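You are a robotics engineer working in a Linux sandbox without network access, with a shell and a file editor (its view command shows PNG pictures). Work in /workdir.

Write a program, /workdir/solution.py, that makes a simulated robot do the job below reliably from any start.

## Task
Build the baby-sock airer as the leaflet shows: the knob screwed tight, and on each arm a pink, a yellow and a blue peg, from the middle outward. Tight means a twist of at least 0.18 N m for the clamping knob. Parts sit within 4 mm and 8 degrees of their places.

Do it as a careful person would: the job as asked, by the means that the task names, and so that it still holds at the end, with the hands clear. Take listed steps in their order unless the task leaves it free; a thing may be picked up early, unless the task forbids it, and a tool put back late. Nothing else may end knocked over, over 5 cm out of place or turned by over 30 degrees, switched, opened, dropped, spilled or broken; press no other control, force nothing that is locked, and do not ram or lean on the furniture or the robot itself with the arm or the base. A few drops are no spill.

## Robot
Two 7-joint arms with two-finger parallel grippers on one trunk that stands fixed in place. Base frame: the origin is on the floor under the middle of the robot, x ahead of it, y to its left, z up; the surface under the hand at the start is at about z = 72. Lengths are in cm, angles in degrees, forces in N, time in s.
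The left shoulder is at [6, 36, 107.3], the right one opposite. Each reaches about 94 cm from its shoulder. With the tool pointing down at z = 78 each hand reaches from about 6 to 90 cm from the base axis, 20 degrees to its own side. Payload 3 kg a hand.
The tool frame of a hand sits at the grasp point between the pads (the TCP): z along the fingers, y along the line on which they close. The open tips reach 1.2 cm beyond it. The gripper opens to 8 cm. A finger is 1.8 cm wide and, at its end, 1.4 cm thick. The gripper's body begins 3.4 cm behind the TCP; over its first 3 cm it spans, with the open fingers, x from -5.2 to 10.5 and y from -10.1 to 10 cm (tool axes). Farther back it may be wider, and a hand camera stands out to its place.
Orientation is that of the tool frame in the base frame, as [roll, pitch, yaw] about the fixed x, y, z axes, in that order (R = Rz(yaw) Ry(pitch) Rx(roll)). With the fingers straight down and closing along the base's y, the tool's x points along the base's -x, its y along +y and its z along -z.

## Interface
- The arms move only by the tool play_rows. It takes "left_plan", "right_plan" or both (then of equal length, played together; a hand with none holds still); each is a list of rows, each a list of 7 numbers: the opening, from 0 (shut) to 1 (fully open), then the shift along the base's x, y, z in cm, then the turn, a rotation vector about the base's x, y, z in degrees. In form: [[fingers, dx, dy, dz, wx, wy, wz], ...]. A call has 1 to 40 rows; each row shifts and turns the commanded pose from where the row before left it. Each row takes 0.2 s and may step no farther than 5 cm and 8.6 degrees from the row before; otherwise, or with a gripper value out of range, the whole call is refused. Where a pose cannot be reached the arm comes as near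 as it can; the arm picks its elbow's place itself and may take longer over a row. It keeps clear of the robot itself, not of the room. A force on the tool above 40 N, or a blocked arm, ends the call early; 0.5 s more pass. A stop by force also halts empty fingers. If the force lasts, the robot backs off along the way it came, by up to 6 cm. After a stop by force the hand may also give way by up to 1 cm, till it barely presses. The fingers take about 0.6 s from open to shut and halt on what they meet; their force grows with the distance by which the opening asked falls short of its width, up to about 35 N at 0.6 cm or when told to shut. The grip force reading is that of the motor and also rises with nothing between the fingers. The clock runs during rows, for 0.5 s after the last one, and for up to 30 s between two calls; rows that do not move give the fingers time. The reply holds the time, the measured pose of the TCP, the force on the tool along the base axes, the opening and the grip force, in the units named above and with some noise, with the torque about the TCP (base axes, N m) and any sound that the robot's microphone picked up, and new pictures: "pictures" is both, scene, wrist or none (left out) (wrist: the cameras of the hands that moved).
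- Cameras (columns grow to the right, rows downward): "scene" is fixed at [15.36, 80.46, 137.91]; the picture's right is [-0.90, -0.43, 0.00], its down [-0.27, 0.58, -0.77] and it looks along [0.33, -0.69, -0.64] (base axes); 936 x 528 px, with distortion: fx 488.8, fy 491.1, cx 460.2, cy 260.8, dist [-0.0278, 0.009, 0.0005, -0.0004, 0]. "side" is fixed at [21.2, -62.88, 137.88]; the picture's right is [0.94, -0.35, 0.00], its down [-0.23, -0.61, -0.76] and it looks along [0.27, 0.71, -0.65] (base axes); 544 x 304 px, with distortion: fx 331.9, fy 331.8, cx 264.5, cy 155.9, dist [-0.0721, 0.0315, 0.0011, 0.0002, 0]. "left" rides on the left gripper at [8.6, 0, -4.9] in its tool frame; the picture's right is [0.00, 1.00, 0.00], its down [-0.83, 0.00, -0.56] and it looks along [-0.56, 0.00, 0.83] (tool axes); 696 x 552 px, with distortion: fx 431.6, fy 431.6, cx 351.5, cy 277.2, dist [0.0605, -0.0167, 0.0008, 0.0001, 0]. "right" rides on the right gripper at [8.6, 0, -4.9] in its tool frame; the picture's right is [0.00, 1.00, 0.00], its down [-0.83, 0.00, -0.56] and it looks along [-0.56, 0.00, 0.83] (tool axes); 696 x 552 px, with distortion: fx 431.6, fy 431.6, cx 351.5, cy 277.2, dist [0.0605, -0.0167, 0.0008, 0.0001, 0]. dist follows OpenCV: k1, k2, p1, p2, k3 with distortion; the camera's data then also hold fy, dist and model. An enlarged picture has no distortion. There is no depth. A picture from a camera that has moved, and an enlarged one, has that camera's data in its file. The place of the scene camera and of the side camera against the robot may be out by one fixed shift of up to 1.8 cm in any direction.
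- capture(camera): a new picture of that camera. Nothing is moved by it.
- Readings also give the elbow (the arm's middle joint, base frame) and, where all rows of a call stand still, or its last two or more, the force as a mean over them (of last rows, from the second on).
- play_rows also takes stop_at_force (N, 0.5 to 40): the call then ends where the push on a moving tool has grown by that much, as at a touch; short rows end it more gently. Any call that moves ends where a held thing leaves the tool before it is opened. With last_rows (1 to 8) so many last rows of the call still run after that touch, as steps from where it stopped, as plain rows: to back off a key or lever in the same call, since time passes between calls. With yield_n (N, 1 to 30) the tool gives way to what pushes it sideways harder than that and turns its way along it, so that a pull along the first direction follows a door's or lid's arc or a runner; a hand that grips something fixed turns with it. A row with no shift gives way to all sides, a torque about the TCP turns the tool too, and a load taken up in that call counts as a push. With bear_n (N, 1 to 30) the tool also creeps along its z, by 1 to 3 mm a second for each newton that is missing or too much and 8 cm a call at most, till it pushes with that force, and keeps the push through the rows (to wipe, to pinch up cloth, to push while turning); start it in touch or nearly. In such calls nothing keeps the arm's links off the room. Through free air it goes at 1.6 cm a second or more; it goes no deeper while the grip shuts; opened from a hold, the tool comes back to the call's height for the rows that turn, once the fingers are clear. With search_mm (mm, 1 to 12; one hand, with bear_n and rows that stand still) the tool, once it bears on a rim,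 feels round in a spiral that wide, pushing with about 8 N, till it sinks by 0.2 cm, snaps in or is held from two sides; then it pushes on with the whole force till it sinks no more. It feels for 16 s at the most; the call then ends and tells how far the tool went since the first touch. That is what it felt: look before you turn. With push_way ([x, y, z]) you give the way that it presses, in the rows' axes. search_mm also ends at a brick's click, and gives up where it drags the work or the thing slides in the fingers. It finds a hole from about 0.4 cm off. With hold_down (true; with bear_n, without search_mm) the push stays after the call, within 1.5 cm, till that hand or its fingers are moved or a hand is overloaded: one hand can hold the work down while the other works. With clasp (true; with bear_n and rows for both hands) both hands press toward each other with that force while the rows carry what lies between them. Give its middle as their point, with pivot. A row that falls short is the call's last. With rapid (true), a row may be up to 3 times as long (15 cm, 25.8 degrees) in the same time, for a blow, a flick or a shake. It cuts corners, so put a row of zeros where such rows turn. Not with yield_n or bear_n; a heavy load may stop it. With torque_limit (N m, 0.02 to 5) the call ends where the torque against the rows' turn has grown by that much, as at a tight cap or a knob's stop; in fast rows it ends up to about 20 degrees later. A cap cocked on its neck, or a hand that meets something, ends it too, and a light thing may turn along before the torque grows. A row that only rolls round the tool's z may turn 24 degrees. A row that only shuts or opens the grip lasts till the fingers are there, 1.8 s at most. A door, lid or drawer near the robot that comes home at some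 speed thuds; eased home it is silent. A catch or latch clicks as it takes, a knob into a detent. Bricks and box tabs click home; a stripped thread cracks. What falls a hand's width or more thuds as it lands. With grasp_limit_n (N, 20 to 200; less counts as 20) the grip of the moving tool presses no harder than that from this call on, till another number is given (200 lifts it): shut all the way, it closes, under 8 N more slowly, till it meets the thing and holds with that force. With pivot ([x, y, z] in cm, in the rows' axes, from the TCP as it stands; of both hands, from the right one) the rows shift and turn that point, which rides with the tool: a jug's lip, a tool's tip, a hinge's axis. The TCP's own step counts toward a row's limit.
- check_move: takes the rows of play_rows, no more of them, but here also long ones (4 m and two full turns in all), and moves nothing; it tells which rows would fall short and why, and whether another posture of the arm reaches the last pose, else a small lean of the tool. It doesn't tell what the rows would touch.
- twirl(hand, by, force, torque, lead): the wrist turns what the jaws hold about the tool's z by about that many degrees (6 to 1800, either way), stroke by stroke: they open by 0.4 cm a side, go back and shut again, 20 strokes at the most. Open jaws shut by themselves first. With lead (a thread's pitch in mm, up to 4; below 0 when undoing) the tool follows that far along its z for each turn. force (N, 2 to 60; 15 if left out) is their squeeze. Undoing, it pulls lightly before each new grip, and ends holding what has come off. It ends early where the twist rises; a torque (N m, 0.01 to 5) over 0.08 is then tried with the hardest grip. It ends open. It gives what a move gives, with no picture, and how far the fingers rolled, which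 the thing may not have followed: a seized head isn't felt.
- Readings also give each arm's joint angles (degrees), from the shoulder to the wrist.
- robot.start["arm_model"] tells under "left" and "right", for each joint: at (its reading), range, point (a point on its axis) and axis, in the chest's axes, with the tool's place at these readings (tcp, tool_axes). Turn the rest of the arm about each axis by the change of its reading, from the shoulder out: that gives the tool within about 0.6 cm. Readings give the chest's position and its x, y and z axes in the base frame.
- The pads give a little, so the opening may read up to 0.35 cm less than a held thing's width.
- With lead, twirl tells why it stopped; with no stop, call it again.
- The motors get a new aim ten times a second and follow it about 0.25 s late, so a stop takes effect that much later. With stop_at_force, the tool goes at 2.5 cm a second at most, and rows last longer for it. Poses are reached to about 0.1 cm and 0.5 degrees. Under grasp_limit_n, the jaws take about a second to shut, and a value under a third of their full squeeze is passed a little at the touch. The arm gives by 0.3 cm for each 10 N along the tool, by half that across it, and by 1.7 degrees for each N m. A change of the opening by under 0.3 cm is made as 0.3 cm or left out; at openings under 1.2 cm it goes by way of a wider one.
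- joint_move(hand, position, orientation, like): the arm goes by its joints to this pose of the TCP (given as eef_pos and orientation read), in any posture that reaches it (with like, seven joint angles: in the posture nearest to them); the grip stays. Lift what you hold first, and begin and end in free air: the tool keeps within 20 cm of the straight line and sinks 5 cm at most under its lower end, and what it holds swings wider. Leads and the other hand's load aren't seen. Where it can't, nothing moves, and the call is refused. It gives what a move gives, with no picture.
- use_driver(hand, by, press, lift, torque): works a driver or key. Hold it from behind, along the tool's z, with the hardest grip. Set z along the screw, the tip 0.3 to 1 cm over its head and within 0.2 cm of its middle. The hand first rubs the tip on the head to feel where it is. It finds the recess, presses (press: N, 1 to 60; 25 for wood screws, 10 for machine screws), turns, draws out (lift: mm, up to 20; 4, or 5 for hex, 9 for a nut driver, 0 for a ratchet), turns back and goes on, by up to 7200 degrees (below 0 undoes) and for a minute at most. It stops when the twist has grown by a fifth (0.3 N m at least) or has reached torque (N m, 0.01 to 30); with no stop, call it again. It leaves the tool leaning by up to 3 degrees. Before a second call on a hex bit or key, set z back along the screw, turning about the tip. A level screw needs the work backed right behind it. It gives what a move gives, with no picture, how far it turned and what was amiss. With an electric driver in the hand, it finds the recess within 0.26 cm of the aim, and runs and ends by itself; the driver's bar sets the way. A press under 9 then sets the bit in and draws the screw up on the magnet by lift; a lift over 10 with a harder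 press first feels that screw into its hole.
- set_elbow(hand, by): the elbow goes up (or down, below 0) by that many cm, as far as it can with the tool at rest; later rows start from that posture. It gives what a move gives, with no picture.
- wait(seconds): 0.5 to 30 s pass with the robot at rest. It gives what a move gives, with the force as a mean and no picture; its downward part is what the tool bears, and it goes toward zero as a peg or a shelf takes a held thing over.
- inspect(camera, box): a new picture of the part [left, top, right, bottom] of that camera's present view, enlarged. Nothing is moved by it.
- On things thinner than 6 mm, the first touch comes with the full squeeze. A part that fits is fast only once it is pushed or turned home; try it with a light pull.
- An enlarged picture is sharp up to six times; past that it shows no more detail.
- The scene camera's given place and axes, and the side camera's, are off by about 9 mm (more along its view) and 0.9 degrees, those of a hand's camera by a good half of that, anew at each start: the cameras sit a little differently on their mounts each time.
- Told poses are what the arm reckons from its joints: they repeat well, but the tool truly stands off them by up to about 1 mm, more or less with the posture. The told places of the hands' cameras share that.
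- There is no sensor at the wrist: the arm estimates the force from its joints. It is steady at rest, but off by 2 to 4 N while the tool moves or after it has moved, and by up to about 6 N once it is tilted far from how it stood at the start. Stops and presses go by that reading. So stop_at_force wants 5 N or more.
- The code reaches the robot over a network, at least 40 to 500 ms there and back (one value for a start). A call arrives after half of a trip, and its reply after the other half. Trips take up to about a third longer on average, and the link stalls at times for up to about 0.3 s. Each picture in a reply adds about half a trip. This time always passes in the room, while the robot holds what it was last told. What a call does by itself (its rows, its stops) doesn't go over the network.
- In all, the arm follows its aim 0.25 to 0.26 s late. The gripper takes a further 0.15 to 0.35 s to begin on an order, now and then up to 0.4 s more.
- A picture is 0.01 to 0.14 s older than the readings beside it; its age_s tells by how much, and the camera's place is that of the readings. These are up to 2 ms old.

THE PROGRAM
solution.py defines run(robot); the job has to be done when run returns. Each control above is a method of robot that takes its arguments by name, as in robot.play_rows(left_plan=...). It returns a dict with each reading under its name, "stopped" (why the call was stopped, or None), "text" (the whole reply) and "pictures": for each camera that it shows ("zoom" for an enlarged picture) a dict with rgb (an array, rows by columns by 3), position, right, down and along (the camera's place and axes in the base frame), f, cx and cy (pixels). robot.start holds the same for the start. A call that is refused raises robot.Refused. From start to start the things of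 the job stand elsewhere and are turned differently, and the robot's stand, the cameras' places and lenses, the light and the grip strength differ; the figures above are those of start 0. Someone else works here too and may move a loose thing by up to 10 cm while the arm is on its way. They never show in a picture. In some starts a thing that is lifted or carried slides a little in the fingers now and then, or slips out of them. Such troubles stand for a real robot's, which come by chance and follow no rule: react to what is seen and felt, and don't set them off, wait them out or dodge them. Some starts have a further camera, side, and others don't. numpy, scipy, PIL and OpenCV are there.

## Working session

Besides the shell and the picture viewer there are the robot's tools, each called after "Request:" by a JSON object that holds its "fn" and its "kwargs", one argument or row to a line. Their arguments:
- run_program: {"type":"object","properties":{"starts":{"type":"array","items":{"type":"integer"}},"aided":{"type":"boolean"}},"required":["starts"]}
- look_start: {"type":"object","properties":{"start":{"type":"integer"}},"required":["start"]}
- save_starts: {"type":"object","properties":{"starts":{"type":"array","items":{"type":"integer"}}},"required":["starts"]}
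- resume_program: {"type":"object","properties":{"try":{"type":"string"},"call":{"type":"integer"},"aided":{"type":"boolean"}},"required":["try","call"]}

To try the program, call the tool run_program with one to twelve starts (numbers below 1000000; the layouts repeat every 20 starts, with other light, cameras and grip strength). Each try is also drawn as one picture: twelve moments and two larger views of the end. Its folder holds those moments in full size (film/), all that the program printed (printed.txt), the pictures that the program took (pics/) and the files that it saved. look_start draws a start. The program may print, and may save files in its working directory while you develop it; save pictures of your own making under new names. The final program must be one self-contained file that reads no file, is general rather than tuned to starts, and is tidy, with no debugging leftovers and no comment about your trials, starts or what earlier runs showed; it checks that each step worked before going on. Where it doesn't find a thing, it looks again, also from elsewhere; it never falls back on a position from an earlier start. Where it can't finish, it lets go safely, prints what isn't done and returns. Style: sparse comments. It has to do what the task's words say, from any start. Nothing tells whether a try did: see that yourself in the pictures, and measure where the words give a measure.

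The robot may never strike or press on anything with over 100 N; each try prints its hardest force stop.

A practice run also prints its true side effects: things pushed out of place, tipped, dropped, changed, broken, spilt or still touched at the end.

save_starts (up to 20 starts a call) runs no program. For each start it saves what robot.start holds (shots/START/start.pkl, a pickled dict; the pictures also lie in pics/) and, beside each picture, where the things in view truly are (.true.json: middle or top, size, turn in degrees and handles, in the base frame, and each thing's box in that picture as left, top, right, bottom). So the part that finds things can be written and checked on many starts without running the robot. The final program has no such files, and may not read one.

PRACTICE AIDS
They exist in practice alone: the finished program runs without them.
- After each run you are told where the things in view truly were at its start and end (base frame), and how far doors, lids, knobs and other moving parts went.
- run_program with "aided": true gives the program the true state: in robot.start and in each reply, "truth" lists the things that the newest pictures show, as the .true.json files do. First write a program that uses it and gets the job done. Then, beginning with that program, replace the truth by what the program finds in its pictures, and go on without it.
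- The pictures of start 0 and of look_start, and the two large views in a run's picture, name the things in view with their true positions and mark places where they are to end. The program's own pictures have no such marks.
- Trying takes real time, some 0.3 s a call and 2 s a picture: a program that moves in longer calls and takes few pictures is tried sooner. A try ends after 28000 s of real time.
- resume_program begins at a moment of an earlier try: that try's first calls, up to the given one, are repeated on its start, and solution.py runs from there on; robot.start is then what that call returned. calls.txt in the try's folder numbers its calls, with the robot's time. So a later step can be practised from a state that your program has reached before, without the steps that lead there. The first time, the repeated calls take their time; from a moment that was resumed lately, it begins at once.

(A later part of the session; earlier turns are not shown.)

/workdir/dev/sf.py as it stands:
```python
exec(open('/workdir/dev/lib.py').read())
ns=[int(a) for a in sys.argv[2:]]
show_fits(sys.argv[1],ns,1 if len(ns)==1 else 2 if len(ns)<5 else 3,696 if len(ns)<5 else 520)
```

Request:
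{"fn": "run_program", "kwargs": {
  "starts": [0,18,4,2],
  "aided": true
}}

```text
start 0: the program ran to its end; ended at 175 s after 93 calls; force stops 0; side effects: airer arm2 is still touched; picture: runs/008_start0/film.png
truly, at the start (base frame, cm): weighted airer foot middle [46.9, 9.1, 74.3], turned -20.0 degrees; drip dish middle [46.3, 44.0, 73.4], turned -88.0 degrees; square mast middle [32.8, 31.6, 80.8], turned -88.0 degrees; square hub middle [33.9, 49.4, 73.6], turned 83.0 degrees; airer arm middle [50.3, -11.7, 74.4], turned -4.0 degrees; pink hanging peg middle [32.7, -17.5, 76.4], turned -94.0 degrees; yellow hanging peg middle [38.5, -13.9, 76.4], turned -94.0 degrees; blue hanging peg middle [33.2, -9.5, 76.4], turned -94.0 degrees; airer arm middle [49.9, -17.6, 74.4], turned -4.0 degrees; pink hanging peg middle [31.9, -29.5, 76.4], turned -94.0 degrees; yellow hanging peg middle [37.8, -25.9, 76.4], turned -94.0 degrees; blue hanging peg middle [32.4, -21.5, 76.4], turned -94.0 degrees; airer arm middle [49.5, -23.6, 74.4], turned -4.0 degrees; pink hanging peg middle [38.3, -17.9, 76.4], turned -94.0 degrees; yellow hanging peg middle [32.9, -13.5, 76.4], turned -94.0 degrees; blue hanging peg middle [38.8, -9.9, 76.4], turned -94.0 degrees
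truly, at the end (base frame, cm): weighted airer foot middle [46.9, 9.1, 74.3], turned -20.0 degrees; drip dish middle [47.0, 9.1, 74.5], turned -153.0 degrees; square mast middle [47.0, 9.2, 82.0], turned -110.0 degrees; square hub middle [47.0, 9.3, 86.8], turned -20.0 degrees; airer arm middle [54.1, 6.8, 87.3], turned -20.0 degrees; pink hanging peg middle [32.7, -17.5, 76.4], turned -94.0 degrees; yellow hanging peg middle [38.5, -13.9, 76.4], turned -94.0 degrees; blue hanging peg middle [33.2, -9.5, 76.4], turned -94.0 degrees; airer arm middle [39.9, 12.0, 87.3], turned 160.0 degrees; pink hanging peg middle [31.9, -29.5, 76.4], turned -94.0 degrees; yellow hanging peg middle [37.8, -25.9, 76.4], turned -94.0 degrees; blue hanging peg middle [32.4, -21.5, 76.4], turned -94.0 degrees; airer arm middle [44.6, 2.2, 90.9], turned -110.0 degrees; pink hanging peg middle [38.3, -17.9, 76.4], turned -94.0 degrees; yellow hanging peg middle [32.9, -13.5, 76.4], turned -94.0 degrees; blue hanging peg middle [38.8, -9.9, 76.4], turned -94.0 degrees
Not finished: the hub is not where it was
real time 337

start 18: the program ran to its end; ended at 180 s after 85 calls; force stops 0; side effects: none; picture: runs/008_start18/film.png
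truly, at the start (base frame, cm): weighted airer foot middle [55.4, 25.8, 74.3], turned -34.0 degrees; drip dish middle [57.0, 55.1, 73.4], turned -92.0 degrees; square mast middle [42.8, 43.5, 80.8], turned -92.0 degrees; square hub middle [42.8, 59.3, 73.6], turned -3.0 degrees; airer arm middle [58.8, -0.1, 74.4], turned 4.0 degrees; pink hanging peg middle [42.1, -8.2, 76.4], turned -86.0 degrees; yellow hanging peg middle [47.5, -3.8, 76.4], turned -86.0 degrees; blue hanging peg middle [41.6, -0.2, 76.4], turned -86.0 degrees; airer arm middle [59.2, -6.1, 74.4], turned 4.0 degrees; pink hanging peg middle [42.9, -20.2, 76.4], turned -86.0 degrees; yellow hanging peg middle [48.2, -15.8, 76.4], turned -86.0 degrees; blue hanging peg middle [42.4, -12.2, 76.4], turned -86.0 degrees; airer arm middle [59.6, -12.1, 74.4], turned 4.0 degrees; pink hanging peg middle [47.7, -7.8, 76.4], turned -86.0 degrees; yellow hanging peg middle [41.9, -4.2, 76.4], turned -86.0 degrees; blue hanging peg middle [47.2, 0.2, 76.4], turned -86.0 degrees
truly, at the end (base frame, cm): weighted airer foot middle [55.4, 25.8, 74.3], turned -34.0 degrees; drip dish middle [55.3, 25.9, 74.5], turned -126.0 degrees; square mast middle [55.5, 25.7, 82.0], turned -124.0 degrees; square hub middle [55.5, 25.7, 86.8], turned -34.0 degrees; airer arm middle [58.8, -0.1, 74.4], turned 4.0 degrees; pink hanging peg middle [42.1, -8.2, 76.4], turned -86.0 degrees; yellow hanging peg middle [47.5, -3.8, 76.4], turned -86.0 degrees; blue hanging peg middle [41.6, -0.2, 76.4], turned -86.0 degrees; airer arm middle [59.2, -6.1, 74.4], turned 4.0 degrees; pink hanging peg middle [42.9, -20.2, 76.4], turned -86.0 degrees; yellow hanging peg middle [48.2, -15.8, 76.4], turned -86.0 degrees; blue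 hanging peg middle [42.4, -12.2, 76.4], turned -86.0 degrees; airer arm middle [59.6, -12.1, 74.4], turned 4.0 degrees; pink hanging peg middle [47.7, -7.8, 76.4], turned -86.0 degrees; yellow hanging peg middle [41.9, -4.2, 76.4], turned -86.0 degrees; blue hanging peg middle [47.2, 0.2, 76.4], turned -86.0 degrees
Not finished: the left hand did not get there (out of reach)
real time 324

start 4: the program ran to its end; ended at 146 s after 64 calls; force stops 0; side effects: airer arm0 is still touched; picture: runs/008_start4/film.png
truly, at the start (base frame, cm): weighted airer foot middle [59.2, 5.7, 74.3], turned -177.0 degrees; drip dish middle [63.0, 35.0, 73.4], turned -90.0 degrees; square mast middle [49.1, 23.0, 80.8], turned -90.0 degrees; square hub middle [49.5, 30.5, 73.6], turned 53.0 degrees; airer arm middle [62.2, -22.6, 74.4], turned 1.0 degrees; pink hanging peg middle [45.1, -29.8, 76.4], turned -89.0 degrees; yellow hanging peg middle [50.6, -25.7, 76.4], turned -89.0 degrees; blue hanging peg middle [45.0, -21.8, 76.4], turned -89.0 degrees; airer arm middle [62.2, -28.6, 74.4], turned 1.0 degrees; pink hanging peg middle [45.2, -41.8, 76.4], turned -89.0 degrees; yellow hanging peg middle [50.7, -37.7, 76.4], turned -89.0 degrees; blue hanging peg middle [45.1, -33.8, 76.4], turned -89.0 degrees; airer arm middle [62.3, -34.6, 74.4], turned 1.0 degrees; pink hanging peg middle [50.7, -29.7, 76.4], turned -89.0 degrees; yellow hanging peg middle [45.0, -25.8, 76.4], turned -89.0 degrees; blue hanging peg middle [50.6, -21.7, 76.4], turned -89.0 degrees
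truly, at the end (base frame, cm): weighted airer foot middle [59.2, 5.7, 74.3], turned -177.0 degrees; drip dish middle [59.3, 5.7, 74.5], turned -87.0 degrees; square mast middle [59.2, 5.7, 81.9], turned -87.0 degrees; square hub middle [59.3, 5.7, 86.8], turned 3.0 degrees; airer arm middle [66.7, 6.2, 90.8], turned 3.0 degrees; pink hanging peg middle [45.1, -29.8, 76.4], turned -89.0 degrees; yellow hanging peg middle [50.6, -25.7, 76.4], turned -89.0 degrees; blue hanging peg middle [45.0, -21.8, 76.4], turned -89.0 degrees; airer arm middle [62.2, -28.6, 74.4], turned 1.0 degrees; pink hanging peg middle [45.2, -41.8, 76.4], turned -89.0 degrees; yellow hanging peg middle [50.7, -37.7, 76.4], turned -89.0 degrees; blue hanging peg middle [45.1, -33.8, 76.4], turned -89.0 degrees; airer arm middle [62.3, -34.6, 74.4], turned 1.0 degrees; pink hanging peg middle [50.7, -29.7, 76.4], turned -89.0 degrees; yellow hanging peg middle [45.0, -25.8, 76.4], turned -89.0 degrees; blue hanging peg middle [50.6, -21.7, 76.4], turned -89.0 degrees
Not finished: the hub is not where it was
real time 266

start 2: the program ran to its end; ended at 188 s after 90 calls; force stops 0; side effects: airer arm2 is still touched; picture: runs/008_start2/film.png
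truly, at the start (base frame, cm): weighted airer foot middle [45.8, -2.9, 74.3], turned 129.0 degrees; drip dish middle [46.3, 36.5, 73.4], turned -84.0 degrees; square mast middle [33.7, 23.1, 80.8], turned -84.0 degrees; square hub middle [32.3, 35.5, 73.6], turned -84.0 degrees; airer arm middle [49.5, -22.9, 74.4], turned -2.0 degrees; pink hanging peg middle [32.1, -29.3, 76.4], turned -92.0 degrees; yellow hanging peg middle [37.8, -25.5, 76.4], turned -92.0 degrees; blue hanging peg middle [32.4, -21.3, 76.4], turned -92.0 degrees; airer arm middle [49.3, -28.9, 74.4], turned -2.0 degrees; pink hanging peg middle [31.6, -41.3, 76.4], turned -92.0 degrees; yellow hanging peg middle [37.4, -37.5, 76.4], turned -92.0 degrees; blue hanging peg middle [31.9, -33.3, 76.4], turned -92.0 degrees; airer arm middle [49.0, -34.9, 74.4], turned -2.0 degrees; pink hanging peg middle [37.7, -29.5, 76.4], turned -92.0 degrees; yellow hanging peg middle [32.2, -25.3, 76.4], turned -92.0 degrees; blue hanging peg middle [38.0, -21.5, 76.4], turned -92.0 degrees
truly, at the end (base frame, cm): weighted airer foot middle [45.8, -2.9, 74.3], turned 129.0 degrees; drip dish middle [45.6, -3.0, 74.5], turned -136.0 degrees; square mast middle [45.8, -2.8, 82.0], turned -51.0 degrees; square hub middle [45.9, -2.8, 86.8], turned -141.0 degrees; airer arm middle [51.8, 2.0, 87.0], turned 39.0 degrees; pink hanging peg middle [32.1, -29.3, 76.4], turned -92.0 degrees; yellow hanging peg middle [37.8, -25.5, 76.4], turned -92.0 degrees; blue hanging peg middle [32.4, -21.3, 76.4], turned -92.0 degrees; airer arm middle [50.7, -8.7, 87.3], turned -51.0 degrees; pink hanging peg middle [31.6, -41.3, 76.4], turned -92.0 degrees; yellow hanging peg middle [37.4, -37.5, 76.4], turned -92.0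 degrees; blue hanging peg middle [31.9, -33.3, 76.4], turned -92.0 degrees; airer arm middle [40.3, -8.0, 90.9], turned -141.0 degrees; pink hanging peg middle [37.7, -29.5, 76.4], turned -92.0 degrees; yellow hanging peg middle [32.2, -25.3, 76.4], turned -92.0 degrees; blue hanging peg middle [38.0, -21.5, 76.4], turned -92.0 degrees
Not finished: the hub is not where it was
real time 331
```

```bash
cd /workdir && sed -n '/===== arm/,$p' runs/008_start2/log.txt | cut -c1-170; for s in 0 4; do tail -3 runs/008_start$s/log.txt | cut -c1-170; done; grep -E 'FOUND|cand' runs/008_start[04]/log.txt;  sed -n '/===== arm/,$p' runs/008_start18/log.txt | cut -c1-300 | head -14
```

```text
[48 101] ===== arm
[48 101] choose arm right 3.13 lean 12 12 yaw -180 back 0 short 0
[49 106]     . play_ l 15 [ 40.03  49.92 108.06] F [-0.9  0.3 -0.1] w 6.84 q [ 16 -40 -34 148 -23  68  -3]  
[50 110]     . play_ r 16 [ 49.   -28.85  80.03] F [-0.7  1.1 -0.1] w 4.13 q [ -2  18  10 141  -2  33  12]  
[51 110]   fit 51 arm share 0.94 of 318 moved [-0.   -0.01 -0.12  0.22  0.07  0.01] at [ 49.2  -28.98  74.43]
[52 113]     . play_ r 10 [ 49.06 -28.84  75.95] F [-0.8  0.1 -0.4] w 4.13 q [ -1  25   9 139  -4  28  13]  
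[52 113]   grasp miss [-0.   -0.14  0.03  0.38  0.06  0.02]
[53 115]     . play_ r 1 [ 49.05 -28.85  75.94] F [-0.8  0.1 -0.1] w 2.76 q [ -1  25   9 139  -4  28  13]  
[54 119]     . play_ r 17 [50.27 -8.69 92.47] F [-1.2  0.  -0.8] w 2.76 q [  9   9  20 131  12  44  72]  
[55 119]   fit 55 arm share 0.93 of 151 moved [ 0.02 -0.04 -0.01  0.03  0.08 -0.06] at [50.34 -8.93 90.95]
[55 119]   fit 55 hub share 0.86 of 181 moved [ 0.15 -0.04 -0.03 -0.21 -0.19  0.21] at [45.71 -3.   86.85]
[56 120]     . play_ r 1 [50.31 -8.71 91.49] F [-1.9  0.3 -0.9] w 2.76 q [  9  11  20 131  11  42  72]  
[56 120]   line up [-0.05 -0.    2.5 ]
[57 122]     . play_ r 1 [50.36 -8.77 91.39] F [-1.8  0.2  0.8] w 2.76 q [  9  11  20 131  12  42  71]  
[57 122]   line up [0.   0.02 2.44]
[58 124]     . play_ r 11 [50.37 -8.72 88.94] F [-2.4 -0.5  1.8] w 2.76 q [  9  14  20 131  11  39  71]  
[58 124]   lower [-0.03  0.04 -0.01] [-2.4 -0.5  1.8]
[59 126]     . play_ r 1 [50.37 -8.7  88.81] F [-0.7  0.2 -1.1] w 3.77 q [  9  14  20 131  11  39  71]  
[60 127]     . play_ r 4 [50.38 -8.74 92.86] F [-1.  -0.3 -1.8] w 3.77 q [  9   9  20 130  12  44  71]  
[61 127]   fit 61 arm share 0.56 of 308 moved [ 0.09 -0.09 -0.12  0.1   0.23  0.48] at [50.55 -9.03 87.33]
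[61 127]   seated [ 0.13 -0.03 -0.1  -0.11  0.22  0.48] 0.56
[61 127] ===== arm
[61 127] choose arm right 1.56 lean 12 12 yaw 180 back 0 short 0
[62 131]     . play_ r 12 [ 49.29 -22.84  79.98] F [-1.3  1.2  0.4] w 4.06 q [ -1  20  16 138  -3  34  20]  
[63 131]   fit 63 arm share 0.94 of 318 moved [-0.   -0.04 -0.06  0.12 -0.01 -0.01] at [ 49.42 -22.99  74.45]
[64 134]     . play_ r 10 [ 49.25 -22.87  76.04] F [-0.4  1.6 -0.5] w 4.06 q [  1  27  14 136  -6  29  21]  
[64 134]   grasp miss [ 0.02 -0.13 -0.04  0.15 -0.07  0.27]
[65 136]     . play_ r 1 [ 49.23 -22.88  76.02] F [-1.2  0.5 -1.4] w 2.76 q [  1  27  14 136  -6  29  21]  
[66 140]     . play_ r 16 [51.52  1.86 92.44] F [ 0.1  1.  -0.5] w 2.76 q [ 15  26  27 106 -13  63  10]  
[67 140]   fit 67 arm share 0.93 of 151 moved [ 0.03  0.01 -0.01  0.15 -0.4  -0.05] at [51.69  1.89 90.84]
[67 140]   fit 67 hub share 0.80 of 125 moved [ 0.08 -0.11  0.    0.24 -0.12  1.06] at [45.79 -3.11 86.85]
[68 142]     . play_ r 1 [51.45  1.59 91.64] F [-1.5  1.7 -0.4] w 2.76 q [ 15  27  27 107 -13  62   9]  
[68 142]   line up [-0.01  0.01  2.59]
[69 145]     . play_ r 11 [51.49  1.59 89.05] F [-0.1  0.2  0.9] w 2.76 q [ 16  29  26 107 -14  59  10] stopped in row 11 (right hand): the force on the tool changed by a
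[69 145]   lower [ 0.01 -0.02  0.01] [-0.1  0.2  0.9]
[70 146]     . play_ r 1 [51.49  1.59 89.04] F [-0.1 -0.2  0.3] w 3.77 q [ 16  29  26 107 -14  59   9]  
[71 148]     . play_ r 4 [51.45  1.65 93.03] F [-0.9  2.  -1.3] w 3.77 q [ 15  25  27 106 -12  64   8]  
[72 148]   fit 72 arm share 0.42 of 317 moved [ 0.24 -0.07 -0.02  0.83  2.3  -0.21] at [51.88  1.67 87.43]
[72 148]   seated [ 0.21  0.15  0.1  -1.24  2.1  -0.21] 0.42
[72 148] ===== arm
[72 148] choose arm right 1.56 lean 12 12 yaw -180 back 0 short 0
[73 152]     . play_ r 15 [ 48.58 -40.8   80.05] F [0.  0.5 0.9] w 4.06 q [-12  17   5 142  -5  33  -1]  
[74 152]   fit 74 arm share 0.94 of 318 moved [-0.   -0.06 -0.07  0.18  0.06 -0.  ] at [ 48.77 -40.97  74.45]
[75 155]     . play_ r 10 [ 48.64 -40.9   76.02] F [-0.7 -0.8 -0.5] w 4.06 q [-11  24   4 140  -6  28   0]  
[75 155]   grasp miss [-0.02 -0.06 -0.02 -0.02  0.14 -0.24]
[76 157]     . play_ r 1 [ 48.64 -40.91  76.01] F [-0.4  0.9  0.7] w 2.76 q [-12  24   4 140  -6  28   0]  
[77 163]     . play_ r 27 [40.89  2.61 92.49] F [0.  0.9 0.2] w 2.76 q [ 20  10  31 130 -25  46 -62]  
[78 163]   fit 78 arm share 0.99 of 153 moved [-0.03  0.04  0.01  0.18  0.25 -0.02] at [40.76  2.67 90.97]
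[78 163]   fit 78 hub share 0.57 of 124 moved [ 0.33  0.02  0.08  0.02  0.1  -0.63] at [46.12 -3.09 86.92]
[79 164]     . play_ r 1 [41.48  2.77 91.51] F [-1.5 -0.3  0. ] w 2.76 q [ 20  12  30 129 -26  46 -60]  
[79 164]   line up [ 0.06 -0.11  2.43]
[80 165]     . play_ r 1 [41.46  2.65 91.6 ] F [-0.9  0.7 -0.4] w 2.76 q [ 20  12  30 129 -26  46 -60]  
[80 165]   line up [-0.02 -0.02  2.52]
[81 169]     . play_ r 11 [41.41  2.74 89.05] F [-0.8  0.8  1.2] w 2.76 q [ 19  16  32 129 -31  44 -56] stopped in row 11 (right hand): the force on the tool changed by a
[81 169]   lower [ 0.06  0.01 -0.01] [-0.8  0.8  1.2]
[82 170]     . play_ r 1 [41.47  2.68 88.96] F [-1.1  0.4  0.7] w 3.77 q [ 19  16  32 129 -31  44 -56]  
[83 172]     . play_ r 4 [41.42  2.69 93.03] F [-1.2  0.4 -1.1] w 3.77 q [ 17  11  34 129 -25  48 -61]  
[84 172]   fit 84 arm share 1.00 of 315 moved [-0.12  0.24 -0.16 -2.56  0.37 -0.39] at [41.22  3.05 87.36]
[84 172]   seated [-0.28  0.05  0.01 -1.9  -1.75 -0.39] 1.0
[84 172] ===== arm
[84 172] choose arm right 2.45 lean 0 0 yaw 0 back 0 short 0
[85 176]     . play_ r 17 [ 48.74 -34.95  80.1 ] F [-1.9  1.4  0.3] w 4.06 q [   1   15    0  150   -1   15 -176]  
[86 176]   fit 86 arm share 0.95 of 328 moved [ 0.07 -0.1  -0.07 -0.02  0.05  0.06] at [ 49.05 -35.01  74.47]
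[87 180]     . play_ r 10 [ 48.85 -35.03  76.04] F [-0.9  0.6 -1.5] w 4.06 q [   1   23    0  148   -2    9 -175]  
[87 180]   grasp miss [-0.05  0.04 -0.01  0.09  0.35  0.  ]
[88 181]     . play_ r 1 [ 48.83 -35.03  76.02] F [-0.6  0.8 -1.1] w 2.74 q [   1   23    0  148   -2    9 -175]  
[89 187]     . play_ r 27 [40.42 -7.86 92.51] F [-0.9  0.8 -1.5] w 2.74 q [ -1  -4  40 147   6  37  -4]  
[90 187]   fit 90 arm share 0.89 of 188 moved [-0.02 -0.02 -0.01  0.23 -0.2  -0.02] at [40.23 -8.12 90.92]
[90 187]   fit 90 hub share 0.04 of 2 moved [ 0.04 -0.04 -0.    0.    0.    0.05] at [46.17 -3.12 86.92]
[90 187] SETBACK the hub is not where it was
[90 187] Not finished: the hub is not where it was
[93 175]   fit 93 hub share 0.08 of 2 moved [ 0. -0. -0. -0. -0.  0.] at [47.21  9.25 86.92]
[93 175] SETBACK the hub is not where it was
[93 175] Not finished: the hub is not where it was
[64 146]   fit 64 hub share 0.28 of 7 moved [-0.09 -0.08  0.02 -0.03 -0.02 -0.18] at [59.17  5.66 86.79]
[64 146] SETBACK the hub is not where it was
[64 146] Not finished: the hub is not where it was
runs/008_start4/log.txt:[22 59]   cand 0.91 1160 [62.26 32.16 73.35] 0 0.87
runs/008_start4/log.txt:[22 59] FOUND dish [62.26 32.16 73.35] tilt 0 yaw 0
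[53 131] ===== arm
[53 131] choose arm right 8.92 lean 12 12 yaw 0 back 0 short 0
[54 135]     . play_ l 13 [ 39.85  65.93 107.95] F [-0.5 -3.   0. ] w 6.88 q [-19 -18 -21 136  -7  61 -36]  
[55 142]     . play_ r 34 [ 59.55 -18.11  79.84] F [-1.4 -0.7  1.1] w 4.08 q [  37   30  -15  130   17   10 -176]  
[56 142]   fit 56 arm share 0.94 of 330 moved [ 0.03  0.08  0.1  -0.02 -0.15  0.02] at [ 59.91 -18.11  74.47]
[57 145]     . play_ r 9 [ 59.63 -18.07  76.01] F [-0.7  1.1  0.7] w 4.08 q [  33   35  -11  128   18    6 -177]  
[57 145]   grasp miss [-0.08 -0.07  0.01  0.09 -0.12  0.1 ]
[58 146]     . play_ r 1 [ 59.62 -18.09  76.  ] F [-0.7  1.1  0.7] w 2.74 q [  33   35  -11  128   18    6 -177]  
[59 151]     . play_ r 19 [61.37 21.69 92.44] F [-0.2  0.   0.4] w 2.74 q [  59   61  -22   48    8   71 -100]  
[60 151]   fit 60 arm share 0.97 of 221 moved [ 0.08 -0.05 -0.01  0.07  0.33  0.04] at [61.66 21.43 90.9 ]
[60 151]   fit 60 hub share 0.76 of 19 moved [ 0.06 -0.   -0.04 -0.12 -0.03 -0.24] at [55.36 25.71 86.8 ]
[61 152]     . play_ r 1 [61.37 21.72 91.66] F [ 0. -1.  1.] w 2.74 q [  59   62  -22   48    8   71 -100]  
[61 152]   line up [0.02 0.04 2.69]
[62 153]     . play_ r 1 [61.38 21.67 91.28] F [ 0.3 -1.   1.1] w 2.74 q [  59   62  -22   48    8   70 -100]  
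```

```bash
cd /workdir && python3 dev/sf.py 008_start2 55 61 67 72 78 90; sed -n '/===== arm/,$p' runs/008_start18/log.txt | cut -c1-420 | tail -n +15 | head -14
```

```text
[62 153]   line up [0.06 0.   2.31]
[63 154]     . play_ r 1 [61.21 21.71 91.24] F [-0.5 -0.7  1.4] w 2.74 q [ 60  61 -23  50   8  69 -99]  
[63 154]   line up [-0.1  -0.03  2.26]
[64 157]     . play_ r 10 [61.38 21.71 88.99] F [-0.8  0.5  2.1] w 2.74 q [ 59  64 -22  48   8  68 -99]  
[64 157]   lower [0.01 0.09 0.05] [-0.8  0.5  2.1]
[65 158]     . play_ r 1 [61.36 21.7  88.84] F [-2.3  0.4  0.4] w 3.74 q [ 59  64 -22  48   8  68 -99]  
[66 160]     . play_ r 4 [61.4  21.67 92.85] F [-1.   0.3  0.4] w 3.74 q [ 59  62 -22  47   7  72 -99]  
[67 160]   fit 67 arm share 0.90 of 319 moved [ 0.13 -0.13 -0.38  2.31  3.31 -0.39] at [61.78 21.33 87.05]
[67 160]   seated [ 0.22  0.    0.01  0.05  4.04 -0.39] 0.9
[67 160] ===== arm
[67 160] choose arm left 3.11 lean 0 0 yaw 0 back 0 short 0
[68 162]     . play_ r 22 [ 61.29  21.48 102.19] F [-1.6  0.4  0.9] w 3.74 q [ 55  64 -20  27   6  88 -99]  {'right hand out of reach, approached as far as the arm can': 'row 3 (row 3: the arm is stretched; short by 2.0 cm and 0.0 degrees)'}
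[69 162]     . play_ r 20 [ 61.11  21.35 103.13] F [-0.3  0.1  0.3] w 3.74 q [ 55  64 -20  26   6  89 -99]  {'right hand out of reach, approached as far as the arm can': 'row 1 (row 1: the arm is stretched; short by 2.0 cm and 0.0 degrees)'}
[70 165]     . play_ l 33 [ 47.69  33.68 107.9 ] F [-0.2  0.8  1.6] w 4.08 q [  7 -23  -4 141  -2  62 -68]  {'left hand out of reach, approached as far as the arm can': 'row 10 (row 10: the arm would meet the other arm; short by 3.5 cm and 8.0 degrees)'}
```

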